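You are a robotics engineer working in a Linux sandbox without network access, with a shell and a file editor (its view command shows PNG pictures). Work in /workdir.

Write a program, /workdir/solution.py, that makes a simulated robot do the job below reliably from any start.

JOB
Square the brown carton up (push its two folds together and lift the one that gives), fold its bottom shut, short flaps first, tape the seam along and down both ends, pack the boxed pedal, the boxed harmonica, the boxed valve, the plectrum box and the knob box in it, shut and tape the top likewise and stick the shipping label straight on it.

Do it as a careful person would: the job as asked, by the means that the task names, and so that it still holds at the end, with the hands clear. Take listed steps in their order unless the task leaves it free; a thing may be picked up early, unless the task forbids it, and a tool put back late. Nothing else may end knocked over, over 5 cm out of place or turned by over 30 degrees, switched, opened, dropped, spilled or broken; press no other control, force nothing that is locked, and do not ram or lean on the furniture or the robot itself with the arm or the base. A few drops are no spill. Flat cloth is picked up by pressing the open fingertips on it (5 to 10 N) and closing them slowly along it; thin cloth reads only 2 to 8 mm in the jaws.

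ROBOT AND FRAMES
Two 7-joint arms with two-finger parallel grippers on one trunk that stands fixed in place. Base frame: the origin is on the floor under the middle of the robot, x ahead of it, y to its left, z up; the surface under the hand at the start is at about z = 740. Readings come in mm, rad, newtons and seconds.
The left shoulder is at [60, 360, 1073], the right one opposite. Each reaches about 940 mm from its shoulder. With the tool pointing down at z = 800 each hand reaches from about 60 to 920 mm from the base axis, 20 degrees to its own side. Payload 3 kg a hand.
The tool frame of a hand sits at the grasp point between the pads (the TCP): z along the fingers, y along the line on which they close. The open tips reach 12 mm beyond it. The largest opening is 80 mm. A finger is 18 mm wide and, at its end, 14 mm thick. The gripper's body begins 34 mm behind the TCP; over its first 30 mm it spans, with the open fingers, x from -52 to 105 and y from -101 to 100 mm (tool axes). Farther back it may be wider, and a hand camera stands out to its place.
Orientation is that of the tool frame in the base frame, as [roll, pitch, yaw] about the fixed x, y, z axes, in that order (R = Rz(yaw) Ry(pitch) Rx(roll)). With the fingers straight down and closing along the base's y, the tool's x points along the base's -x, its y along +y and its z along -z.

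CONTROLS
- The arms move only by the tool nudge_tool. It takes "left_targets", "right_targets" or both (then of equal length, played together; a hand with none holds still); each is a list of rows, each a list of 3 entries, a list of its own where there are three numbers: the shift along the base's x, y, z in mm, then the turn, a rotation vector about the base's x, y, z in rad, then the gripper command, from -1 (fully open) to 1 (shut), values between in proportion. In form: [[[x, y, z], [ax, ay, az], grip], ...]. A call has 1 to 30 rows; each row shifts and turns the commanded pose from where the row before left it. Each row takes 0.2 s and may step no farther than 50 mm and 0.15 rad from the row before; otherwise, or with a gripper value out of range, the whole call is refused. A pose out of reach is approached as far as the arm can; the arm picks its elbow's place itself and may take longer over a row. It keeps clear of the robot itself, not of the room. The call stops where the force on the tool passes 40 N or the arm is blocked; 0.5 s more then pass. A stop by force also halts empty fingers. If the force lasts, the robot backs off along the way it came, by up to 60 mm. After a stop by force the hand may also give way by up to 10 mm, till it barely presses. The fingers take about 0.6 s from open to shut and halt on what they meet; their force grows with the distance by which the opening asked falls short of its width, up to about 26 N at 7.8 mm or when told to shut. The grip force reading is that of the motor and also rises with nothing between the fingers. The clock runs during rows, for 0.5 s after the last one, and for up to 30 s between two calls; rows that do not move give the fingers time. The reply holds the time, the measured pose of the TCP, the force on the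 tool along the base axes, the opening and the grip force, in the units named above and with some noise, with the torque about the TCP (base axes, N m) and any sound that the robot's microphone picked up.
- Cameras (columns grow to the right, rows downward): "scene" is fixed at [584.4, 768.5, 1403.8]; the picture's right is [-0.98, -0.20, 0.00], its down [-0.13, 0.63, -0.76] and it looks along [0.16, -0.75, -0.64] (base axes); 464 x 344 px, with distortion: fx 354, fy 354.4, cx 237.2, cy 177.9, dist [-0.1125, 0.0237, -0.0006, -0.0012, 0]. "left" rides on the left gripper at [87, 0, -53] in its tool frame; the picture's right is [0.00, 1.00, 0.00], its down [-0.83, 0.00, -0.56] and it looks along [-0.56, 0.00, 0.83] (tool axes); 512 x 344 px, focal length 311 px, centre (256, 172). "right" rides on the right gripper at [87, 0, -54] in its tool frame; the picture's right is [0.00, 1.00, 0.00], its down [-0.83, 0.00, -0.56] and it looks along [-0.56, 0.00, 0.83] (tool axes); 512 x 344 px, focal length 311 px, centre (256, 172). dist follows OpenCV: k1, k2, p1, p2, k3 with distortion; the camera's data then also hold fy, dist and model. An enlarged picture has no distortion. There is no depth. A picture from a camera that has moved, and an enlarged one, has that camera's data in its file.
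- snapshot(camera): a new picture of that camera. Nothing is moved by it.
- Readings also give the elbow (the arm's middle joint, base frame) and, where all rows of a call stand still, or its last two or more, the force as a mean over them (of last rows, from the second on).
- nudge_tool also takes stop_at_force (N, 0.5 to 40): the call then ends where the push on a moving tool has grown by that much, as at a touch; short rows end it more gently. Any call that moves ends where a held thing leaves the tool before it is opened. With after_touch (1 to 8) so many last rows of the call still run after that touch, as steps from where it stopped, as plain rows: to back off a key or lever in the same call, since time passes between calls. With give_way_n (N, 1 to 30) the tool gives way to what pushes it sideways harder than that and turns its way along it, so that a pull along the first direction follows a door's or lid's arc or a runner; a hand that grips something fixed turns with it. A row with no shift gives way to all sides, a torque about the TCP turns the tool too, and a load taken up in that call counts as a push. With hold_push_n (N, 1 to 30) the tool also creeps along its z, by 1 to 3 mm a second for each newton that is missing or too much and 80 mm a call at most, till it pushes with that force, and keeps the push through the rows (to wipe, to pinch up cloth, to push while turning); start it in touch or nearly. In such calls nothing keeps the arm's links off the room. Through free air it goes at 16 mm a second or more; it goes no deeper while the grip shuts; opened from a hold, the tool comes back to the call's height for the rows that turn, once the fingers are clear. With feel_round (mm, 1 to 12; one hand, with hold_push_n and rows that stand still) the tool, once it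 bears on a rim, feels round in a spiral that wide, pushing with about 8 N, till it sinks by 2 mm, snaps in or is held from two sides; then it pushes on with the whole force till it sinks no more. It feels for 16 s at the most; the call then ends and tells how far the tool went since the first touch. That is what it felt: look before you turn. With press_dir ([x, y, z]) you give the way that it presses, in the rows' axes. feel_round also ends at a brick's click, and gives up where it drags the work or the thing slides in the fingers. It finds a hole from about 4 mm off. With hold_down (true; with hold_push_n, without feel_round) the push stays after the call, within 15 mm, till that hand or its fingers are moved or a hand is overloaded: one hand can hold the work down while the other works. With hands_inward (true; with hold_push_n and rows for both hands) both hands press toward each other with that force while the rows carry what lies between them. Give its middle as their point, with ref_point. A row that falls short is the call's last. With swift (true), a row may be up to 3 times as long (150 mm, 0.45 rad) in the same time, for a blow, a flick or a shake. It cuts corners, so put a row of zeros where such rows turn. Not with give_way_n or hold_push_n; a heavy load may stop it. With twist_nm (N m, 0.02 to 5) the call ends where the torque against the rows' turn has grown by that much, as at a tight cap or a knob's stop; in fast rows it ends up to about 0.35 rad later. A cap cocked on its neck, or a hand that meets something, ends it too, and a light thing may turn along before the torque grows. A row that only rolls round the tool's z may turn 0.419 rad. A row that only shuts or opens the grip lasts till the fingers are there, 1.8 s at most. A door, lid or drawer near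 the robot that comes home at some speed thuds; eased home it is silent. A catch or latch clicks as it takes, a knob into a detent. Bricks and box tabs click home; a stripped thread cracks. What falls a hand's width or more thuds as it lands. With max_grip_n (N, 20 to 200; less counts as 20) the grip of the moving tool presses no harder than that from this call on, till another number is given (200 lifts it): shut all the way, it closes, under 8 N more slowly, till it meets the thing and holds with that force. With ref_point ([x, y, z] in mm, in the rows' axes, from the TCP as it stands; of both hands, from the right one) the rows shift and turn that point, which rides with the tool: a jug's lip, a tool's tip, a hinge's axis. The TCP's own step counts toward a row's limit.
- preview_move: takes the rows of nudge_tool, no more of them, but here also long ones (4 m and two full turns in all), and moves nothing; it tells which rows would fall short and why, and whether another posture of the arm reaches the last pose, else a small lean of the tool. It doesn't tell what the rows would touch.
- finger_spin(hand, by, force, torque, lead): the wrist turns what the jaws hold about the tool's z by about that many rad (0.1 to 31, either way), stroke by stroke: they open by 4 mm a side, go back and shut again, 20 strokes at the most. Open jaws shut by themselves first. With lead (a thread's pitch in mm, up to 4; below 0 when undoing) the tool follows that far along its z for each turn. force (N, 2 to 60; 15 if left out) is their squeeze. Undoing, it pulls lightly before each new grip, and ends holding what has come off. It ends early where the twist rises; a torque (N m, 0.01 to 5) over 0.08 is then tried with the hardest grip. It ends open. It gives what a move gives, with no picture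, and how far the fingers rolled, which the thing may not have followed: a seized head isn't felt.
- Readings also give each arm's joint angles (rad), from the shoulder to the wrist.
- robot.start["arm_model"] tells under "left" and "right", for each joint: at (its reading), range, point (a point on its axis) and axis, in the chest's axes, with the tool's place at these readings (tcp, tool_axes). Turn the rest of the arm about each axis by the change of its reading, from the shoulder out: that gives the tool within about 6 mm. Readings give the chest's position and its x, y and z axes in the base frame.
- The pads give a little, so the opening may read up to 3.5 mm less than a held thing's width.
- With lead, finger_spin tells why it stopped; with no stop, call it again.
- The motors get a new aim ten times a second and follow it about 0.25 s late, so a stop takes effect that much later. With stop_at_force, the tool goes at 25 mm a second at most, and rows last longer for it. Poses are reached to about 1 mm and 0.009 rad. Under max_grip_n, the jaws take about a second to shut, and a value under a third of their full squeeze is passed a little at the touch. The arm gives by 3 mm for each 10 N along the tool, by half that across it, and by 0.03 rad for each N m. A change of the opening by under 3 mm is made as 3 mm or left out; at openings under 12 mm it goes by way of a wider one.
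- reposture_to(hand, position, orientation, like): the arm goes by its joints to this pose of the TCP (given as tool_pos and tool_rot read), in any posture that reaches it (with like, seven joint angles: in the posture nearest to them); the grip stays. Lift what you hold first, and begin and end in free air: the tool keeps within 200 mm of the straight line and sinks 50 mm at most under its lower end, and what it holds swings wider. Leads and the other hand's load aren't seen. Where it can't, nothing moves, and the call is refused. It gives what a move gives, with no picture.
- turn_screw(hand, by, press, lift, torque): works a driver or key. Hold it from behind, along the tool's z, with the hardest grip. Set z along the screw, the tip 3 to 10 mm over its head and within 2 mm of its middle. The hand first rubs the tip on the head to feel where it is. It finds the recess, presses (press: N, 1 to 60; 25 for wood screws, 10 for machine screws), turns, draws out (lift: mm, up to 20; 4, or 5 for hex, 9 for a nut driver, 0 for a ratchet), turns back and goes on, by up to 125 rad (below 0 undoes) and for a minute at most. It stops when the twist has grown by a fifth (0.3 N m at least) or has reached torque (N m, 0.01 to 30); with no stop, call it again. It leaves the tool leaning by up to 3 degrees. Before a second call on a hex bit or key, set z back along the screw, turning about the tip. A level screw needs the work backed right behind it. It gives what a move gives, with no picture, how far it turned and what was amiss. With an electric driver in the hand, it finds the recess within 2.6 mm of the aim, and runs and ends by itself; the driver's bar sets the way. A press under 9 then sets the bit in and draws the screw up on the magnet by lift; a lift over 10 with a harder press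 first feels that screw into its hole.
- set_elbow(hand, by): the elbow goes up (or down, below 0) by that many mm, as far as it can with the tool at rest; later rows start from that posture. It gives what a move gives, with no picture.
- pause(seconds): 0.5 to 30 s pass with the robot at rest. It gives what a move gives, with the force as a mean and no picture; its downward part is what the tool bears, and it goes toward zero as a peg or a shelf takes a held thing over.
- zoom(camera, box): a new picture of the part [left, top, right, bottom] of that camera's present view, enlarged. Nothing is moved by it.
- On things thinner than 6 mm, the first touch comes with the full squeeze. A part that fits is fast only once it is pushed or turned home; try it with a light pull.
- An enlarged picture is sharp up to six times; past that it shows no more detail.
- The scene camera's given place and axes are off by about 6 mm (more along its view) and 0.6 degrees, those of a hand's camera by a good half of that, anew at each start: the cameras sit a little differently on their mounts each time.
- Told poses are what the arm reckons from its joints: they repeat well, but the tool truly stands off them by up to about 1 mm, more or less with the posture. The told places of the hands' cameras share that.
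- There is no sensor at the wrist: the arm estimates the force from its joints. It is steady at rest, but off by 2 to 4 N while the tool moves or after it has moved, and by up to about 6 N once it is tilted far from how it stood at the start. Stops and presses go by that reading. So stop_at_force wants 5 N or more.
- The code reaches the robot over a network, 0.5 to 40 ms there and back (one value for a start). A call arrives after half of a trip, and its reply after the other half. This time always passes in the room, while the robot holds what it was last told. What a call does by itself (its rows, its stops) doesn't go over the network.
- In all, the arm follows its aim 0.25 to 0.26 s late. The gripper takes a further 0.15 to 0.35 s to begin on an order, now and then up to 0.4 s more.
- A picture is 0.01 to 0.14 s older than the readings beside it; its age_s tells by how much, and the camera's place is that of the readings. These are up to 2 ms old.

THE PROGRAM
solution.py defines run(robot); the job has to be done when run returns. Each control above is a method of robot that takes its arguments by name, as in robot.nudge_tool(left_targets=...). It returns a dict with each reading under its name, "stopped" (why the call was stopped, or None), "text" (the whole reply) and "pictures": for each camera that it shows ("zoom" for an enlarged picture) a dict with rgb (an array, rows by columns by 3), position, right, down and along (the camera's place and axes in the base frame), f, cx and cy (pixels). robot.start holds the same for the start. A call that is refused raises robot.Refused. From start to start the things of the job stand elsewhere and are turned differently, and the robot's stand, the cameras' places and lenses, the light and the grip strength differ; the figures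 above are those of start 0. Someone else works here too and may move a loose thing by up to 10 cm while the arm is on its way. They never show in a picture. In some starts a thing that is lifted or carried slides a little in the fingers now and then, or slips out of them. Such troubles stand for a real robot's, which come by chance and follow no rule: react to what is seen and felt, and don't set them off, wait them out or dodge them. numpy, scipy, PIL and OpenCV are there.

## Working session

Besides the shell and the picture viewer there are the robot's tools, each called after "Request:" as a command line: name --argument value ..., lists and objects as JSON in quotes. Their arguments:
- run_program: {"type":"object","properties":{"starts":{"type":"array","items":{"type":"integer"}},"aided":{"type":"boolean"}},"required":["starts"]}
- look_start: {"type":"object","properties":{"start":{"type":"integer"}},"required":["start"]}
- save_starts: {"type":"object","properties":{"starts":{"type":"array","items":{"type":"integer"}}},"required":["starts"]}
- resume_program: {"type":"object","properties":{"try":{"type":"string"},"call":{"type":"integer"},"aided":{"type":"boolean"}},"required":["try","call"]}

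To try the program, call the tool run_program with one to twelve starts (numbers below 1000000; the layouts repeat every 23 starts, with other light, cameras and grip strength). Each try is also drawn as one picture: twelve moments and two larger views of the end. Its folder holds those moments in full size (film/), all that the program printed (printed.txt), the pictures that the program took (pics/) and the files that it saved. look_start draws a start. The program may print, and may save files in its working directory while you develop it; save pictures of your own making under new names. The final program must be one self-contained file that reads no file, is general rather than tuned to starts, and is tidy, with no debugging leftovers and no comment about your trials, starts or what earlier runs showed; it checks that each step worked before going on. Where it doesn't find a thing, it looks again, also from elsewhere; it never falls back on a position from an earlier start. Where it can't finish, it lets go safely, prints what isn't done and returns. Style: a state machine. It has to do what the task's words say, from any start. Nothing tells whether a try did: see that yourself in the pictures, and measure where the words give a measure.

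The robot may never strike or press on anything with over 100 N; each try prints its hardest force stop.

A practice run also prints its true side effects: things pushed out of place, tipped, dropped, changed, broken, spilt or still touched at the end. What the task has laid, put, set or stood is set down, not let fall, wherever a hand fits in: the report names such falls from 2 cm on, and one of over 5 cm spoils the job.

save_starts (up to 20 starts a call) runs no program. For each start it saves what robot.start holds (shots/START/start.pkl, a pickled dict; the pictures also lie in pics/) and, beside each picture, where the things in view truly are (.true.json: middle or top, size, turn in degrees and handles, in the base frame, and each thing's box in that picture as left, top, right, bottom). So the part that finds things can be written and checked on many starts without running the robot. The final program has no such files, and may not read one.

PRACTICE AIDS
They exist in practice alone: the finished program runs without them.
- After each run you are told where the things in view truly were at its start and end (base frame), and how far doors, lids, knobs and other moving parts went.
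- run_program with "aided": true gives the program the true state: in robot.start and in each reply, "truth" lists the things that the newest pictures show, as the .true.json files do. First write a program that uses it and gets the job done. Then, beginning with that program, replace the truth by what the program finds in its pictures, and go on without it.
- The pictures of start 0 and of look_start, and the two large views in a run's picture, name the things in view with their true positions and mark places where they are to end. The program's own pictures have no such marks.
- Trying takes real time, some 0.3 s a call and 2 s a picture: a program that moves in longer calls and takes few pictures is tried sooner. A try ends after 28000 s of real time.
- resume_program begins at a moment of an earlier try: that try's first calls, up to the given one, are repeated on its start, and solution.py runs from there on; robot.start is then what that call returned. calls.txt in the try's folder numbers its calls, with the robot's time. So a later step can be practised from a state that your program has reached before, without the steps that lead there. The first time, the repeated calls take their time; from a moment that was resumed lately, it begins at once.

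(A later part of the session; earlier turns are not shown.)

```bash
cd /workdir && cat src/p4*
```

```text
# ---------------------------------------------------------------------------- the things of the job

def rectangle(half_x, half_y, z, length):
    corners = [(half_x, half_y, z), (-half_x, half_y, z), (-half_x, -half_y, z), (half_x, -half_y, z)]
    return cut_up(zip(corners, corners[1:] + corners[:1]), length)


def circle(x, y, z, radius, count):
    points = [(x + radius * cosd(angle), y + radius * sind(angle), z) for angle in np.linspace(0, 360, count + 1)]
    return np.array(list(zip(points, points[1:])))


def flat_outline(length):
    """Edges and slots of the flat carton about its middle; its folds lie to the left and right."""
    def point(x, y):
        return x, y, np.interp(y, (35, 185), (752.5, 747.3))

    edges = [(point(-47, 185.3), point(47, 185.3)), (point(-50, -185.7), point(50, -185.7))]
    for sign in (1, -1):
        for hinge, tip, right, left in ((50.5, 126.7, -182.4, 32.8), (47, 122.8, 37.2, 182)):
            edges.append((point(sign * tip, right), point(sign * tip, left)))
            edges += [(point(sign * (hinge + 4), y), point(sign * (tip - 2), y)) for y in (right, left)]
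    return cut_up(edges, length)


# The tape gun lies on its side; its frame has the roll's hub in the origin and the roller ahead.
GUN_OUTLINE = np.vstack([circle(0, 0, 794, 36.5, 16), circle(0, 0, 794, 54.8, 20),
                         cut_up([((-182, y, 781), (-70, y, 781)) for y in (-16, -37.5)], 20),
                         [((-187.5, -20, 781), (-187.5, -34, 781))]])
GUN_GRIP = vec(-69, -26.7, 770)        # with a finger against the roll, which keeps the gun from twisting
GUN_SLANT = 17.4                        # of the fingers on the handle, so that its tail rests on the hand
ROLLER = vec(-167.9, -33.3, 53.3)       # middle of the gun's roller, in the frame of the tool that holds it
BOARD_LEVEL = 746.0
FLOOR_LEVEL = 743.5                     # in the middle of the upright carton
BENCH_LEVEL = 880.0                     # of the benches at both ends of the table
LABEL_LEVEL = 815.0
LABEL_ASIDE = 36.0                      # of the stuck label's middle from the seam
SHUT = (90, 90, 90, 90)                 # angles of the flaps under the tape
AJAR = (90, 90, 45, 45)                 # and as they spring back without it
CORNERS = np.array(list(itertools.product((-0.5, 0.5), repeat=3)))

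# Logarithms of red / green and green / blue, less those of the carton.
COLOURS = {"card": (0.03, 0.05), "pale": (-0.2, -0.28), "red": (0.72, -0.19), "teal": (-0.72, -0.3),
           "yellow": (-0.03, 0.85), "orange": (0.36, 0.6), "blue": (-0.52, -0.78)}


@dataclass(frozen=True)
class Goods:
    name: str
    size: tuple
    colour: str


GOODS = PEDAL, HARMONICA, VALVE, PLECTRUMS, KNOBS = (
    Goods("boxed pedal", (100, 50, 36), "teal"), Goods("boxed harmonica", (105, 30, 22), "red"),
    Goods("boxed valve", (72, 26, 26), "yellow"), Goods("plectrum box", (42, 36, 20), "orange"),
    Goods("knob box", (42, 40, 24), "blue"))

# The goods are stacked in the middle, where the hand fits in and no flap sweeps. For each: how far it lies
# toward the near end from the pedal, how far to the left of the seam, and how high it may reach.
PACKING = {PEDAL: (0, 10, 790), HARMONICA: (-14, 10, 812), VALVE: (13, 10, 816),
           PLECTRUMS: (1, -12, 838), KNOBS: (1, 33, 838)}


@dataclass(frozen=True)
class Block:
    centre: np.ndarray
    axes: np.ndarray
    size: tuple

    def corners(self):
        return self.centre + CORNERS * self.size @ self.axes.T

    def pieces(self):
        return self.centre + block_outline(self.size) @ self.axes.T

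    def top(self):
        return self.corners()[:, 2].max()

    def resting_on(self, levels):
        """The block laid flat on the nearest of the levels, if it all but lies there."""
        z = min((level + self.size[2] / 2 for level in levels), key=lambda z: abs(z - self.centre[2] - 2))
        if abs(z - self.centre[2]) > 8 or self.axes[2, 2] < cosd(12):
            return self
        return Block(vec(*self.centre[:2], z), frame(Z, x=self.axes[:, 0]), self.size)

    def hides(self, points, eye):
        start, ray = (points - self.centre) @ self.axes, (eye - points) @ self.axes + 1e-9
        half = vec(*self.size) / 2 - 0.3
        enter, leave = np.sort([(-half - start) / ray, (half - start) / ray], axis=0)
        return np.maximum(enter.max(1), 0) < np.minimum(leave.min(1), 1)


@functools.cache
def block_outline(size):
    edges = [(a * size, b * size) for a, b in itertools.combinations(CORNERS, 2) if np.sum(a != b) == 1]
    return cut_up([(a + (b - a) * 0.04, b + (a - b) * 0.04) for a, b in edges if math.dist(a, b) > 10], max(size) / 4)


def in_sight(pieces, blocks, eye):
    return ~np.any([block.hides(pieces.mean(1), eye) for block in blocks], axis=0)


@dataclass(frozen=True)
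class Carton:
    """The opened carton. Its stance is "lying" (open toward the robot), "bottom up" or "upright".

    flaps are the angles of the near, far, left and right upper flap: 0 upright, 90 shut, below 0 spread.
    skew is what the corners lack of a right angle.
    """
    x: float
    y: float
    yaw: float
    stance: str
    flaps: tuple = (0, 0, 0, 0)
    skew: float = 0

    @property
    def near(self):
        return rot(Z, self.yaw) @ -X

    @property
    def left(self):
        return rot(Z, self.yaw) @ Y

    @property
    def shut(self):
        return self.flaps == SHUT

    @property
    def rim(self):
        return TABLE + (103 if self.stance == "upright" else 177)

    def point(self, near, left, up):
        """A point given from the middle of the rim."""
        return vec(self.x, self.y, self.rim + up) + near * self.near + left * self.left

    def on_flap(self, outward, angle, radius, proud):
        """The point radius from the hinge of the flap on the outward side and proud of its middle plane."""
        half, height = (111.75, -4) if abs(outward @ self.near) > 0.7 else (76.7, 0)
        return (self.point(0, 0, height) + outward * (half - radius * sind(angle) + proud * cosd(angle))
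                + Z * (radius * cosd(angle) + proud * sind(angle)))

    def blocks(self):
        """The four upper flaps, the walls and the lower flaps."""
        axes, middle = rot(Z, self.yaw), self.point(0, 0, -50.5)
        if self.stance == "lying":
            axes, middle[2] = axes @ np.column_stack([-Y, Z, -X]), TABLE + 1.75 + 76.75 * cosd(self.skew)
        across, up = axes @ vec(sind(self.skew), cosd(self.skew), 0), axes[:, 2]
        sides = [(sign * 111.75 * axes[:, 0], across, 150, 47) for sign in (-1, 1)]
        sides += [(sign * 76.75 * across, axes[:, 0], 220, 50.5) for sign in (1, -1)]
        upper, walls, lower = [], [], []
        for (offset, along, width, half), angle in zip(sides, self.flaps):
            outward = unit(offset - along * (offset @ along))
            walls.append(Block(middle + offset, np.column_stack([along, up, outward]), (width, 2 * half, 3.5)))
            for flaps, end, fold in ((upper, up, angle), (lower, -up, 90 if self.stance == "upright" else 0)):
                away = end * cosd(fold) - outward * sind(fold)
                flaps.append(Block(middle + offset + half * end + 38.3 * away,
                                   np.column_stack([along, away, np.cross(along, away)]), (width - 6, 75, 3.5)))
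        return upper + walls + lower


# ---------------------------------------------------------------------------- finding them

def camera_aim(hand, target, distance, tilt, bearing, turn):
    """The aim that puts the camera at distance from target, tilted from above toward bearing.

    A bearing of 0 is the robot's side and 90 its left; turn is that of the hand about the vertical.
    """
    mounted = np.column_stack([Y, vec(-0.826, 0, -0.5636), vec(-0.5636, 0, 0.826)])
    homeward = unit((shoulder(hand) - target) * vec(1, 1, 0))
    for give in np.arange(0, 1.5, 0.03):
        back = unit(vec(-cosd(bearing) * sind(tilt), sind(bearing) * sind(tilt), cosd(tilt)) + give * homeward)
        camera = frame(-back, x=np.cross(rot(Z, turn) @ X, -back))
        axes = Rotation.from_matrix(camera @ mounted.T).as_matrix()
        aim = Aim(target + distance * back - axes @ vec(87, 0, -53.5), axes, 80)
        if in_reach(hand, aim):
            break
    return aim


def hull_of(pixels):
    return cv2.convexHull(pixels.astype(np.float32))


def overlap(hull, pixels):
    """Shared area of a hull and that of the pixels, as a share of the area that they cover."""
    other = hull_of(pixels)
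    shared = cv2.intersectConvexConvex(hull, other)[0]
    return shared / (cv2.contourArea(hull) + cv2.contourArea(other) - shared)


class Eyes:
    """Finds the things of the job with the hands' cameras."""

    def __init__(self, arms):
        self.arms = arms
        self.mount = {hand: np.zeros(6) for hand in SIDE}
        self.brown = {}

    def snap(self, hand):
        self.arms.move(hand, Aim(), wait=2)
        return View(self.arms.robot.snapshot(camera=hand)["pictures"][hand], self.mount[hand])

    def look(self, hand, target, distance, tilt, bearing, turn):
        aim, now = camera_aim(hand, target, distance, tilt, bearing, turn), self.arms.aim[hand]
        rise = aim.at[2] - now.at[2]
        corner = leaned(hand, now.moved(rise * Z) if rise > 0 else aim.moved(-rise * Z))
        self.arms.move(hand, *([corner] if min(aim.at[2], now.at[2]) < 1030 else []), aim)
        return self.snap(hand)

    def fit(self, views, pieces, pose):
        """Pose (x, y, yaw) and support of an outline that lies about at pose."""
        return adjust(views, lambda trial: [view.project(placed(pieces, trial)) for view in views], pose, vec(4, 4, 2))

    def patches(self, hand, view, colour):
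        """Hulls of the patches of one colour."""
        tint = cv2.GaussianBlur(view.channels, (0, 0), 0.8)[..., 1:] / 2 - self.brown[hand]
        nearest = np.linalg.norm(tint[:, :, None] - vec(*COLOURS.values()), axis=-1).argmin(-1)
        mask = ((nearest == list(COLOURS).index(colour)) & (view.channels[..., 0] > 3.2)).astype(np.uint8)
        square = np.ones((2, 2), np.uint8)
        mask = cv2.dilate(cv2.erode(mask, square, anchor=(0, 0)), square, anchor=(1, 1))
        count, labels = cv2.connectedComponents(cv2.dilate(mask, np.ones((3, 3), np.uint8)))
        found = [np.argwhere((labels == label) & (mask > 0))[:, ::-1] for label in range(1, count)]
        return [hull_of(pixels) for pixels in found if len(pixels) > 60]

    def flat(self, guess):
        """Pose of the flat carton, looked for around the guess and then to either side of it."""
        for aside in (0, 150, -150):
            view = self.look("left", vec(guess[0], guess[1] + aside, TABLE), 470, 8, 0, -180)
            _, pose = search(view, flat_outline(70), vec(guess[0], guess[1] + aside, 0), 140, 35, 5, 12)
            pose, support = self.fit([view], flat_outline(35), pose)
            if support > 0.5:
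                return pose
        raise Setback("the flat carton is not to be seen")

    def calibrate(self, hand, flat):
        """Learn how a camera sits, and how it sees brown, from three sides of the flat carton."""
        side, middle, pieces = SIDE[hand], vec(flat[0], flat[1], 750), flat_outline(35)
        self.mount[hand] = np.zeros(6)
        views = [self.look(hand, middle - 25 * X, 380, 0, 0, -180 * side),
                 self.look(hand, middle, 420, 25, 70 * side, -90 * side),
                 self.look(hand, middle, 380, 32, 0, 0)]
        corners, seen = rectangle(110, 170, 750, 400)[:, 0], []
        for view in views:
            pose = search(view, pieces, flat, 15, 2)[1]

            def strokes(mount):
                view.remount(mount)
                return [view.project(placed(pieces, pose))]

            mount, support = adjust([view], strokes, np.zeros(6), vec(4, 4, 6, 0.4, 0.4, 0.4), (4, 3, 2, 1.5))
            if support < 0.6:
                raise Setback(f"the {hand} camera does not see the flat carton where it was")
            view.remount(mount)
            seen.append(view.project(placed(corners, pose)))

        def misses(values):
            for view in views:
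                view.remount(values[3:])
            pixels = [view.project(placed(corners, values[:3])) for view in views]
            return np.r_[np.ravel(np.subtract(pixels, seen)), values[3:6] / 4, values[6:] / 0.25]

        values = least_squares(misses, np.r_[flat, np.zeros(6)]).x
        if np.abs(misses(values)).max() > 4:
            raise Setback("the flat carton moved between two pictures")
        self.mount[hand] = values[3:]
        spots = placed(vec(*itertools.product(range(-40, 41, 5), range(-120, 121, 5), [750])), flat)
        self.brown[hand] = np.median(views[0].sample(views[0].channels, views[0].project(spots)), axis=0)[1:] / 2
        return values[:3]

    def board(self, flat):
        """Pose of the board with the goods, to the left of the flat carton, and of the table's corner beside it."""
        rim = np.vstack([rectangle(155, 85, 749, 50), rectangle(151, 81, 749, 50)])
        edges = cut_up([((0, -4, TABLE), (0, -250, TABLE)), ((190, 0, TABLE), (4, 0, TABLE))], 25)
        inward = 7 * np.cross(Z, unit(edges[:, 1] - edges[:, 0]))
        corners = vec(*itertools.product(flat[0] - np.arange(40, 330, 4), flat[1] + np.arange(330, 590, 4), [0]))
        for bearing, distance in ((0, 430), (0, 520), (90, 520)):
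            view = self.look("left", vec(flat[0], flat[1] + 330, TABLE), distance, 14, bearing, -90)
            warmth = cv2.blur(view.channels[..., 1:].sum(-1), (5, 5))       # the table is browner than the floor
            inner, outer = (view.project(corners[:, None] + edges.mean(1) + side * inward) for side in (1, -1))
            steps = np.clip(view.sample(warmth, inner) - view.sample(warmth, outer), -0.3, 0.3)
            rough = corners[(steps * view.shows(inner) * view.shows(outer)).sum(1).argmax()]
            corner, backing = self.fit([view], edges, search(view, edges, rough, 9, 2)[1])
            board, support = self.fit([view], rim, search(view, rim, corner + vec(205, -140, 0), 55, 20, 4, 12)[1])
            if min(support, backing) > 0.4:
                return board, corner
        raise Setback("the goods board is not to be seen near the table's corner")

    def gun(self, guess):
        """Pose of the tape gun, which has to lie on its side."""
        for aside, distance in ((0, 330), (0, 480), (180, 480), (-120, 480)):
            view = self.look("right", vec(guess[0] - 40, guess[1] + aside, 780), distance, 12, 0, 90)
            for hull in self.patches("right", view, "red"):
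                spots = view.on_level(hull[:, 0], 794)[:, :2].astype(np.float32)
                (x, y), radius = cv2.minEnclosingCircle(spots)
                if 28 < radius < 48 and cv2.contourArea(spots) > 2.2 * radius ** 2:
                    pose, support = self.fit([view], GUN_OUTLINE, search(view, GUN_OUTLINE, vec(x, y, 0), 6, 180)[1])
                    if support > 0.6:
                        return vec(pose[0], pose[1], wrapped(pose[2], 360))
        raise Setback("the tape gun is not to be seen lying on the table")

    def gun_lies_at(self, pose):
        """Whether the right camera, from where it is, shows the gun's hub in its place."""
        view = self.snap("right")
        hub = view.project(placed(circle(0, 0, 794, 36.5, 16)[:, 0], pose))
        return any(overlap(hull, hub) > 0.6 for hull in self.patches("right", view, "red"))

    def label(self, guess, distance):
        """Pose of the label on its feeder; its free end points back along its x."""
        outline = rectangle(57, 38, LABEL_LEVEL, 25)
        for further, bearing in ((0, 40), (100, 0), (200, 80)):
            view = self.look("right", vec(*guess[:2], LABEL_LEVEL), distance + further, 18, bearing, 90)
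            rough = search(view, outline, vec(guess[0], guess[1], 0), 140, 50, 4, 12)[1]
            pose, support = self.fit([view], outline, rough)
            if support > 0.45:
                return pose
        raise Setback("the label is not to be seen on its feeder")

    def stuck_label(self, carton):
        """Pose of the label on the shut carton."""
        outline, guess = rectangle(57, 38, carton.rim + 2, 25), vec(*carton.point(0, LABEL_ASIDE, 0)[:2], carton.yaw)
        for tilt, bearing in ((10, 90), (30, 0)):
            view = self.look("left", vec(*guess[:2], carton.rim), 280, tilt, bearing, -90)
            pose, support = self.fit([view], outline, search(view, outline, guess, 30, 15)[1])
            if support > 0.5:
                return pose
        raise Setback("the label is not to be seen on the carton")

    def carton(self, guess):
        """The opened carton, with the angles of its flaps and corners."""
        middle = vec(guess.x, guess.y, 830 if guess.stance == "lying" else guess.rim - 20)
        found, guesses = [], [guess]
        for distance, bearing, reach, turn in ((380, 40, 21, 6), (450, 10, 120, 30), (420, 70, 120, 90)):
            views = [self.look("left", middle, distance, 10, 90, -90),
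                     self.look("left", middle, distance, 45, bearing, -bearing)]
            carton, support = max((fit_carton(views, trial, reach, turn) for trial in guesses), key=lambda fit: fit[1])
            again = any(np.allclose(other, (carton.x, carton.y, 2 * carton.yaw), atol=5) for other in found)
            if support > (0.35 if again else 0.43 if guess.shut else 0.55):
                return carton
            found.append((carton.x, carton.y, 2 * carton.yaw))
            if guess.stance == "lying":
                guesses = [replace(guess, skew=skew) for skew in (2, 30, 58)]
        raise Setback("the carton is not to be seen as it should stand")

    def goods(self, item, places):
        """The block that an item fills; it is looked for at each of the places in turn."""
        for place, tilt in itertools.chain(zip(places, itertools.repeat(18)), zip(places, itertools.repeat(50))):
            first = self.look("left", place, 380, tilt, 0, 0)
            for hull in self.likely(first, item, place):
                spot = first.on_level(hull[:, 0].mean(0), place[2])
                second = self.look("left", spot, 230 if spot[2] < 775 else 260, 18, 90, -90)
                for other in self.likely(second, item, spot):
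                    block = fit_goods([first, second], [hull, other], item, spot)
                    if block:
                        return block
        raise Setback(f"the {item.name} is not to be seen")

    def lies_at(self, item, block):
        """Whether the left camera, from where it is, shows an item in its place."""
        view = self.snap("left")
        corners = view.project(block.corners())
        return any(overlap(hull, pixels) > 0.7 for hull in self.patches("left", view, item.colour)
                   for pixels in (corners, corners[1::2]))

    def likely(self, view, item, place):
        """Up to two patches that have an item's colour and about its size, the nearest to the place first."""
        found = []
        for hull in self.patches("left", view, item.colour):
            spots = view.on_level(hull[:, 0], place[2]).astype(np.float32)
            if 0.3 < cv2.contourArea(spots[:, :2].copy()) / (item.size[0] * item.size[1]) < 3.5:
                found.append((math.dist(spots.mean(0), place), hull))
        return [hull for _, hull in sorted(found, key=lambda entry: entry[0])[:2]]

    def tape_cover(self, carton):
        """The shares of the seam, and of the way down the near and the far end, that show tape."""
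        def share(view, spots):
            blue = view.sample(cv2.blur(view.channels[..., 2], (3, 3)) / 2, view.project(
                spots[:, None] + vec(-55, -12, 12, 55)[:, None] * carton.left))
            return float(np.mean(blue[:, 1:3].min(1) - blue[:, ::3].mean(1) > 0.12))

        above = self.look("left", carton.point(40, 0, 0), 330, 40, 0, 0)
        beyond = self.look("left", carton.point(-113, 0, -25), 260, 62, 125, -125)
        return (share(above, np.linspace(carton.point(-108, 0, 2), carton.point(108, 0, 2), 36)),
                share(above, np.linspace(carton.point(113.5, 0, -6), carton.point(113.5, 0, -50), 12)),
                share(beyond, np.linspace(carton.point(-113.5, 0, -6), carton.point(-113.5, 0, -50), 12)))


def fit_carton(views, guess, reach, turn):
    """The carton as two pictures show it, and the support for that."""
    def visible(view, carton, parts=slice(None)):
        blocks = carton.blocks()
        pieces = np.vstack([block.pieces() for block in blocks[parts]])
        return pieces, in_sight(pieces, blocks, view.eye)

    def evidence(carton, parts=slice(None)):
        total = 0
        for view in views:
            pieces, sight = visible(view, carton, parts)
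            strokes = view.project(pieces)
            sight &= view.shows(strokes).all(-1)
            total += np.log((view.contrast(strokes, 1.2) + 0.008) / 0.03)[sight].sum()
        return total

    def with_flap(carton, index, angle):
        return replace(carton, flaps=carton.flaps[:index] + (angle,) + carton.flaps[index + 1:])

    def slid(carton, view, reach, turn):
        pieces, sight = visible(view, carton)
        pieces = placed(pieces[sight] - vec(carton.x, carton.y, 0), (0, 0, -carton.yaw))
        x, y, yaw = search(view, pieces[::1 if reach < 30 else 2], vec(carton.x, carton.y, carton.yaw), reach, turn,
                           3 if reach < 30 else 6)[1]
        return replace(carton, x=x, y=y, yaw=yaw)

    def bent(carton):
        if carton.stance == "lying":
            return max((replace(carton, skew=skew) for skew in round(carton.skew) + np.arange(-20, 21, 2)), key=evidence)
        for index in () if guess.shut else (2, 3, 0, 1):
            carton = max((with_flap(carton, index, angle) for angle in np.arange(-75, 100, 2.5)),
                         key=lambda trial: evidence(trial, slice(index, index + 1)) - surprise(trial))
        return carton

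    def surprise(carton):
        return sum(2 * math.sqrt(max(0, abs(angle - expected) - 12)) for angle, expected in zip(carton.flaps, guess.flaps))

    carton = max((bent(slid(guess, view, reach, turn)) for view in views), key=lambda trial: evidence(trial) - surprise(trial))
    carton = bent(slid(carton, views[0], 6, 2))
    sights = [visible(view, carton)[1] for view in views]

    def carton_at(values):
        return Carton(*values[:3], carton.stance, SHUT if guess.shut else tuple(values[3:7]), values[7])

    def strokes(values):
        pieces = np.vstack([block.pieces() for block in carton_at(values).blocks()])
        return [view.project(pieces[sight]) for view, sight in zip(views, sights)]

    values, support = adjust(views, strokes, vec(carton.x, carton.y, carton.yaw, *carton.flaps, carton.skew),
                             vec(3, 3, 1, 3, 3, 3, 3, 2), (2, 1.5))
    return carton_at(values), support


def fit_goods(views, hulls, item, place):
    """The block that a patch in each of two pictures shows, or None where the two disagree."""
    ways = vec(*((cosd(angle), sind(angle)) for angle in range(0, 360, 10))).T
    extents = np.hstack([(hull[:, 0] @ ways).max(0) + 0.5 for hull in hulls])
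    spots = views[-1].on_level(hulls[-1][:, 0], place[2])[:, :2].astype(np.float32)
    (x, y), sides, yaw = cv2.minAreaRect(spots)
    yaw += 90 * (sides[0] < sides[1])

    def block_at(values, size):
        return Block(values[:3], Rotation.from_euler("xyz", values[3:], degrees=True).as_matrix(), size)

    def misses(values, size):
        """A patch holds the lit top, and may hold the shaded sides."""
        reach = np.hstack([view.project(block_at(values, size).corners()) @ ways for view in views])
        top, whole = reach[1::2].max(0), reach.max(0)
        return np.r_[extents - np.clip(extents, top, whole), 0.05 * (extents - top), values[3:5]]

    def refined(size):
        fit = min((least_squares(misses, vec(x, y, place[2], 0, 0, yaw + aside), args=(size,), loss="soft_l1")
                   for aside in (0, 90)), key=lambda trial: trial.cost)
        lid = rectangle(size[0] / 2, size[1] / 2, size[2] / 2, max(size) / 5)

        def strokes(values):
            block = block_at(values, size)
            return [view.project(block.centre + lid @ block.axes.T) for view in views]

        values, support = adjust(views, strokes, fit.x, vec(2, 2, 2, 0.2, 0.2, 2), (3, 2))
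        unusual = 0.1 * (size != item.size) + 0.01 * math.hypot(*values[3:5])
        return support - np.abs(misses(values, size)).mean() / 2 - unusual, block_at(values, size)

    long, wide, high = item.size
    score, block = max(map(refined, {(long, wide, high), (long, high, wide), (wide, high, long)}),
                       key=lambda entry: entry[0])
    return block if score > 0.1 else None
```

```bash
cd /workdir && sed -n 1,400p src/p5_job.py
```

```text
# ---------------------------------------------------------------------------- poses of the hands

def pointing(way, lean, camera):
    """Fingers down, leaning by lean toward way; the camera is on the side given."""
    return frame(way * sind(lean) - Z * cosd(lean), x=camera)


def touching(hand, point, normal, axes):
    """Shut fingertips on a point of a surface that has this normal."""
    for _ in range(3):
        aim = Aim(point - axes @ vec(9 * np.clip(-normal @ axes[:, 0] / 0.15, -1, 1), 0, 12), axes, 0)
        axes = leaned(hand, aim).axes
    return aim


def clamping(point, turn, half, spin):
    """Both hands' fingertips on the walls that stand half to either side of point, spun about that line."""
    way = vec(sind(spin), 0, -cosd(spin))
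    return both(lambda hand, side: Aim(point + turn @ Y * side * (half + 13.6),
                                       turn @ frame(way * sind(12) - side * Y * cosd(12), x=-way), 40))


def shifted(stage, shift):
    """A stage with each hand moved by shift(side)."""
    return {hand: leaned(hand, aim.moved(shift(SIDE[hand]))) for hand, aim in stage.items()}


def raised(stage, height):
    return shifted(stage, lambda side: height * Z)


def gun_grip(gun, roll=0):
    """The right hand on the handle of the gun that lies at this pose."""
    return Aim(placed(GUN_GRIP, gun), rot(Z, gun[2]) @ rot(X, -roll) @ rot(Y, -GUN_SLANT) @ DOWN, 50)


def goods_grip(block, height, bench, flap):
    """The left hand on a block, at about this height over its top, and the width held.

    It leans as the arm's reach demands, the bench on its left and the carton's flap on its right, whose upper
    corners are given. A small block may be taken by either pair of sides, and be drawn away from the bench
    by the closing fingers.
    """
    top, floor, small, options = block.top(), block.corners()[:, 2].min(), block.size[0] < 50, []
    for axis, drawn in itertools.product((0, 1), (0, 6, 12)) if small else [(0, 0)]:
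        along, width = unit(block.axes[:, axis] * vec(1, 1, 0)), block.size[1 - axis]
        along *= np.sign(along @ vec(0.4, 1, 0))
        across, opening = np.cross(Z, along), width + 14 + 2 * drawn
        middle = block.centre - drawn * np.sign(across.sum()) * across
        for pitch, roll in itertools.product(range(0, 46, 3), range(-26, 27)):
            axes = rot(along, roll) @ pointing(along, pitch, along)
            tips = np.abs(axes[2]) @ (9, opening / 2 + 14, 12)      # how far the open fingers reach under the TCP
            aim = Aim(vec(*middle[:2], max(top + height - 6 * sind(abs(roll)), floor + 2 + tips)), axes, opening)
            bite = top - aim.at[2] + np.abs(axes[2]) @ (4, -width / 2, 12)
            outside = aim.at + HAND @ axes.T
            gap = min(((outside - bench) * vec(-1, -1, 1)).max(1).min(), (outside - flap).max(1).min(),
                      outside[:, 2].min() - BOARD_LEVEL)
            if bite > 5 and in_reach("left", aim, 702):
                cost = abs(roll) + abs(pitch - 18) / 2 + 4 * axis + drawn / 2 + 3 * max(0, 10 - gap) + 3 * max(0, 10 - bite)
                options.append((cost, aim, width))
    if not options:
        raise Setback("it lies out of reach")
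    return min(options, key=lambda option: option[0])[1:]


def label_grip(tip, forward, pitch):
    """The right hand with its fingertips at tip, pointing forward and down, one finger over the other.

    It is slewed in the plane of its pads, which lifts its camera over the bench on the right.
    """
    axes = frame(forward * cosd(pitch) - Z * sind(pitch), x=np.cross(forward, Z)) @ rot(Y, 20)
    return Aim(tip - 12 * axes[:, 2], axes)


# ---------------------------------------------------------------------------- the job

class Job:
    """The state machine. Each state is a method that does one step, checks it, and returns the next state."""

    TRIES = 4

    def __init__(self, robot):
        self.arms = Arms(robot)
        self.eyes = Eyes(self.arms)
        self.flat = vec(690, 0, 0)          # poses (x, y, yaw) as last seen
        self.board = self.gun = self.gun_place = self.label = None
        self.edge = self.left_end = None    # of the table
        self.carton = None
        self.roller = ROLLER
        self.packed = {}                    # blocks in the carton, by item
        self.held = None                    # item in the left hand, and where it was taken from
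        self.places = []                    # where the next item is to be looked for
        self.to_do = ["square the carton", "stand the carton on end", "fold the bottom", "tape the bottom",
                      "turn the carton upright", *(f"pack the {item.name}" for item in GOODS),
                      "fold the top", "tape the top", "stick the label on"]

    def run(self):
        state, tries = self.survey, Counter()
        while state:
            key = state, self.to_do[0]
            tries[key] += 1
            if tries[key] > self.TRIES * (2 if state in (self.pick, self.tidy_gun) else 1):
                if state != self.tidy_gun or self.next_step() in (self.tidy_gun, self.take_gun):
                    break
                state = self.next_step()
            try:
                state = state()
            except (Setback, self.arms.robot.Refused) as trouble:
                print(f"{state.__name__}: {trouble}")
                state = self.recover(state)
        self.let_go()
        print("Not done: " + ", ".join(self.to_do) if self.to_do else "The carton is packed, taped and labelled.")

    def done(self, step):
        if step in self.to_do:
            self.to_do.remove(step)

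    def next_step(self):
        """The state that begins the first step that is still to do."""
        states = {"stand": self.stand, "fold": self.spread_long, "tape": self.take_gun, "turn": self.turn_upright,
                  "pack": self.spread_long, "stick": self.take_label, "put": self.tidy_gun}
        return states[self.to_do[0].split()[0]] if self.to_do else None

    @property
    def end(self):
        return "top" if self.carton.stance == "upright" else "bottom"

    def back_off(self):
        for hand in SIDE:
            self.arms.resync(hand)
            aim = self.arms.aim[hand]
            if aim.at[2] < 1000:
                self.arms.move(hand, aim.backed(15), aim.backed(15).moved(60 * Z), step=15, strict=False)

    def recover(self, state):
        """Get the hands clear after a setback, and choose the state that tries again."""
        self.back_off()
        if self.holds_gun():
            self.arms.park("left")
            return self.return_gun
        if self.held and self.arms.pose("left").opening > 15:
            return self.put_back
        self.held = None
        self.arms.park()
        return {self.align: self.overbend if self.carton else self.align, self.square: self.align,
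                self.fold_short: self.spread_long, self.fold_long: self.spread_long, self.take_gun: self.tidy_gun,
                self.tape: self.check_tape, self.return_gun: self.check_tape, self.stow: self.pick,
                self.put_back: self.pick, self.stick_label: self.take_label}.get(state, state)

    def let_go(self):
        try:
            if self.holds_gun():
                self.return_gun()
            if self.held:
                self.put_back()
        except (Setback, self.arms.robot.Refused):
            self.back_off()
        self.arms.park()

    def see_carton(self, **expected):
        self.arms.park("right")
        self.carton = self.eyes.carton(replace(self.carton, **expected))
        return self.carton

    def room(self, points):
        """How far the nearest of these points is from the goods board or the gun's roll."""
        beside = np.abs((points - vec(*self.board[:2], 0)) @ rot(Z, self.board[2]))[:, :2] - (155, 85)
        return min(beside.max(1).min(), np.linalg.norm(points[:, :2] - self.gun[:2], axis=1).min() - 55)

    def work_place(self, stance):
        """Where the carton has to stand for the gun to reach both its ends."""
        x = min(self.edge + 150, 662 if stance == "upright" else 675)
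        return Carton(x, self.lane(78.5), -8, stance)

    def lane(self, half):
        """Where along y a carton this wide keeps off the gun, and the wrist that clamps it off the bench on the left."""
        return float(np.clip(-15, self.gun_place[1] + 190, self.left_end - 335 - half))

    # ------------------------------------------------------------------------ squaring

    def survey(self):
        arms, eyes = self.arms, self.eyes
        arms.park()
        self.flat = eyes.calibrate("left", eyes.flat(self.flat))
        self.board, (self.edge, self.left_end, _) = eyes.board(self.flat)
        arms.park("left")
        self.flat = eyes.calibrate("right", self.flat)
        self.gun = eyes.gun(self.flat + vec(60, -260, 0))
        self.label = eyes.label(self.gun + vec(-30, -170, 0), 330)
        if self.gun_place is None:
            places = [self.gun + vec(x, y, 0) for x in range(-40, 41, 4) for y in range(0, 41, 4) if math.hypot(x, y) < 42]
            self.gun_place = max(places, key=lambda pose: min(self.feeder_gap(gun_grip(pose)), 6)
                                 - 0.05 * math.dist(pose, self.gun) - 0.02 * pose[1])
        arms.park("right")
        return self.align

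    def align(self):
        """Slide the flat carton to lie square with the table's edge, with room for a finger at each fold."""
        arms = self.arms
        needs = np.vstack([flat_outline(25)[:, 0], vec((-34, 209, 0), (34, 209, 0), (-34, -209, 0), (-6, -209, 0))])
        goal = max((vec(self.edge + x, (self.gun[1] + self.board[1]) / 2 + y, 0)
                    for x in range(135, 156, 10) for y in range(-70, 40, 2)),
                   key=lambda pose: min(self.room(placed(needs, pose)), 12) - 0.02 * math.dist(pose[:2], self.flat[:2]))
        self.flat = self.eyes.flat(self.flat)
        if (self.room(placed(needs, self.flat)) > min(self.room(placed(needs, goal)) - 2, 4)
                and 130 < self.flat[0] - self.edge < 162 and abs(self.flat[2]) < 5):
            return self.square

        def pressing(pose, heights):
            return both(lambda hand, side: Aim(placed(vec(0, 115 * side, heights[hand]), pose),
                                               rot(Z, pose[2]) @ pointing(X, 8, side * Y), 0))

        heights = dict.fromkeys(SIDE, 772)
        arms.go(raised(pressing(self.flat, heights), 120), pressing(self.flat, heights), step=30)
        for hand in SIDE:
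            if not arms.shift(hand, -20 * Z, step=3, stop_at_force=6):
                raise Setback("the flat carton is not under the fingers")
            heights[hand] = arms.pose(hand).at[2] - 3
        arms.go(pressing(self.flat, heights), pressing(goal, heights), step=6, turn=2, strict=False)
        arms.go(raised(pressing(goal, heights), 150), step=25)
        arms.park("right")
        self.flat = goal
        return self.align

    def square(self):
        """Push the two folds together and lift the right one, which gives."""
        def spot(left, ahead, up):
            return Aim(placed(vec(ahead, 75 + left, TABLE + up), self.flat))

        def lifting(angle, squeeze):
            return {"left": spot(118 - squeeze, 0, 15),
                    "right": spot(squeeze - 119 - 150 * cosd(angle), -20, 11.75 + 150 * sind(angle))}

        arms, turn = self.arms, rot(Z, self.flat[2])
        beside = {"left": Aim(spot(125, 0, 15).at, turn @ pointing(-Y, 8, Y), 40),
                  "right": Aim(spot(-275, -20, 17).at, turn @ pointing(X, 15, -Y), 0)}
        arms.go(raised(beside, 130), raised(beside, 25), step=30)
        if arms.go(beside, step=5, stop_at_force=8):
            arms.go(raised(beside, 130))
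            return self.survey
        arms.go(lifting(2, 14), step=2.5)
        arms.go(lifting(10, 14), step=2)
        arms.go(*map(lifting, (15, 20, 25, 30, 40, 50, 60), (10, 6, 3, 1, 0, 0, 0)), step=8)
        arms.pause(8)
        arms.move("right", *(lifting(*step)["right"] for step in ((50, 0), (40, -2), (30, -8), (25, -25))), step=10)
        arms.go({"left": spot(140, 0, 200), "right": spot(-290, -20, 200)})
        self.carton = Carton(*placed(vec(0, 12, 0), self.flat)[:2], self.flat[2], "lying", skew=55)
        return self.overbend

    def overbend(self):
        """Hold the lowest flap down and bend the corners past square, so that they spring back to it."""
        try:
            arms, carton = self.arms, self.see_carton()
        except Setback:
            return self.align
        if carton.skew < 6:
            self.done("square the carton")
            return self.tidy_gun
        ahead, left = -carton.near, carton.left

        def spot(leftward, forward, up):
            return vec(carton.x, carton.y, TABLE + up) + (leftward + 76.75 * sind(carton.skew)) * left + forward * ahead

        def pushing(angle):
            if angle <= 90:
                return Aim(spot(-121 - 150 * cosd(angle), -10, 7 + 150 * sind(angle)), frame(-Z, x=-left), 0)
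            return Aim(spot(-110 - 140 * cosd(angle) - 15 * sind(angle), -10, 3.5 + 140 * sind(angle) - 15 * cosd(angle)),
                       pointing(left, (angle - 80) / 2, -left), 0)

        angle, flat_hand = 90 - carton.skew, pointing(ahead, 60, -ahead)
        start = pushing(angle).moved(-18 * left)
        arms.go({"left": Aim(spot(60, -220, 200), frame(-Z, x=-ahead), 0), "right": start.moved(70 * Z - 60 * left)})
        arms.move("left", Aim(spot(-40, -190, 80), flat_hand), Aim(spot(-40, -160, 32)))
        try:
            arms.move("left", Aim(spot(-40, -118, 26)))
            if not arms.shift("left", -22 * Z, step=3, stop_at_force=6):
                raise Setback("the lowest flap is not under the fingers")
            arms.shift("left", -6 * Z, step=3)
            arms.move("right", start.moved(40 * Z), start, step=20)
            for angles in ([*np.arange(angle, 90, 10), 90], [100, 110, 120, 130, 140]):
                arms.move("right", *map(pushing, angles), step=10, strict=False)
            arms.pause(12)
            arms.move("right", *map(pushing, (130, 120, 110, 100, 90, 80)), pushing(75).moved(70 * Z - 30 * left), step=15)
        finally:
            arms.move("left", Aim(spot(-40, -122, 30)), Aim(spot(-40, -190, 60)),
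                      Aim(spot(0, -230, 200), frame(-Z, x=-ahead)))
        x, y, _ = spot(0, 0, 0)
        self.carton = replace(carton, x=x, y=y, skew=2)
        return self.overbend

    # ------------------------------------------------------------------------ turning the carton

    def tumble(self, half, spin, point, yaw, goal, goal_yaw, height):
        """Clamp the carton at point, tip it a quarter turn away from the robot, and set that point down at goal."""
        def hands(where, turn, gap=-4.5):
            return clamping(where, turn, half + gap, spin)

        arms, first, last = self.arms, rot(Z, yaw), rot(Z, goal_yaw) @ rot(Y, 90)
        if arms.aim["right"].at[2] > 1000:
            arms.go(hands(point + 160 * Z, first, 45))
        arms.go(hands(point, first, 22), step=25)
        loose = arms.force("left") - arms.force("right")
        arms.go(hands(point, first), step=4, wait=2)
        if (arms.force("left") - arms.force("right") - loose) @ first @ Y < 6:
            arms.go(hands(point, first, 30), hands(point + 160 * Z, first, 45), step=20)
            raise Setback("the carton is not between the hands")
        middle = vec((point[0] + goal[0]) / 2, goal[1], height)
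        arms.go(hands(point + 12 * Z, first), hands(vec(*point[:2], height), first), hands(middle, np.eye(3)),
                step=10, turn=2.3)
        arms.go(*(hands(middle, rot(Y, angle)) for angle in range(10, 91, 10)), turn=4)
        arms.go(hands(goal + 30 * Z, last), hands(goal, last), step=8, turn=2.3)
        arms.go(hands(goal, last, 22), step=6)
        return hands(goal + 190 * Z, last, 45), hands(goal + 200 * Z, rot(Y, spin - 45), 60)

    def stand(self):
        """Stand the carton on its upper flaps, so that its bottom is up."""
        carton = self.see_carton()
        self.arms.park()
        point = vec(carton.x, carton.y, TABLE + 118.5) + 15 * carton.near - 40 * sind(carton.skew) * carton.left
        x, y = self.edge + 145, self.lane(113.5)
        self.arms.go(*self.tumble(113.5, 42, point, carton.yaw, vec(x + 40, y, TABLE + 141), 0, 930))
        self.carton = Carton(x, y, -90, "bottom up")
        self.done("stand the carton on end")
        return self.turn

    def turn(self):
        """Carry the carton by one short flap to its work place, with the seam toward the robot."""
        arms, carton, goal = self.arms, self.see_carton(), self.work_place("bottom up")
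        if math.dist((carton.x, carton.y), (goal.x, goal.y)) < 12 and abs(carton.yaw - goal.yaw) < 3.5:
            return self.spread_long

        def pinching(share, lift, opening=None):
            x, y, yaw = np.add((1 - share) * vec(carton.x, carton.y, carton.yaw), share * vec(goal.x, goal.y, goal.yaw))
            now = replace(carton, x=x, y=y, yaw=yaw)
            return Aim(now.on_flap(now.near, carton.flaps[0], 55, 0) + lift * Z, frame(-Z, x=now.left), opening)

        arms.move("left", pinching(0, 90, 44), pinching(0, 45))
        if arms.move("left", pinching(0, 0), step=5, stop_at_force=8) or not 0.8 < arms.grip("left", 0) < 8:
            arms.grip("left", 44)
            raise Setback("the short flap is not between the fingers")
        arms.move("left", pinching(0, 8), *(pinching(share, 12) for share in np.linspace(0, 1, 12)), pinching(1, 0), step=10)
        arms.grip("left", 30)
        arms.shift("left", 80 * Z)
        self.carton = replace(goal, flaps=carton.flaps)
        return self.turn

    def turn_upright(self):
        """Tip the carton over its far end, and once more, onto its taped bottom."""
        carton, goal = self.see_carton(), self.work_place("upright")
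        self.arms.park()
        x = goal.x + 35
        self.tumble(78.5, 45, carton.point(30, 0, -37), carton.yaw, vec(x, goal.y, TABLE + 143), 0, 952)
        self.arms.go(*self.tumble(78.5, 85, vec(x - 52, goal.y, TABLE + 158.5), 0,
                                  goal.point(-45, 0, -8), goal.yaw, 935))
        self.carton = goal
        self.see_carton()
        self.done("turn the carton upright")
        return self.spread_long

    # ------------------------------------------------------------------------ flaps

    def spread(self, axis, angles, farthest, axes_at):
        """Bend two opposite flaps outward, both at once so that the carton stays where it is."""
        arms, carton = self.arms, self.carton

        def hands(angle):
            def aim(hand, side):
                outward = side * axis
                return touching(hand, carton.on_flap(outward, angle, 62, -2),
                                -outward * cosd(angle) - Z * sind(angle), axes_at(hand, outward, angle))
            return both(aim)

        first = max(angles) + 8
        if first > 30:
            self.pry_open(axis, angles)
            first = 12
        else:
            arms.go(shifted(hands(first), lambda side: 70 * Z + 130 * side * carton.left), raised(hands(first), 60))
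            arms.go(hands(first), step=20)
        arms.go(*map(hands, np.linspace(first, farthest, 10)), step=8)
        arms.pause(12)
        arms.go(raised(hands(farthest * 0.62), 20), step=15)
        arms.go(raised(hands(farthest * 0.62), 90), step=20)
        arms.go(shifted(hands(farthest * 0.62), lambda side: 130 * Z + 150 * side * carton.left))

    def pry_open(self, axis, angles):
        raise Setback("the flaps are folded")

    def spread_long(self):
        carton = self.see_carton()
        if max(carton.flaps[2:]) < -28:
            return self.spread_short if self.end == "top" and len(self.packed) < len(GOODS) else self.fold_short
        self.arms.park("left")
        self.spread(carton.left, carton.flaps[2:], -95,
                    lambda hand, outward, angle: pointing(-outward, np.interp(angle, (-40, 0), (7, 14)), outward))
        self.carton = replace(carton, flaps=carton.flaps[:2] + (-55, -55))
        return self.spread_long

    def spread_short(self):
        carton = self.see_carton()
```

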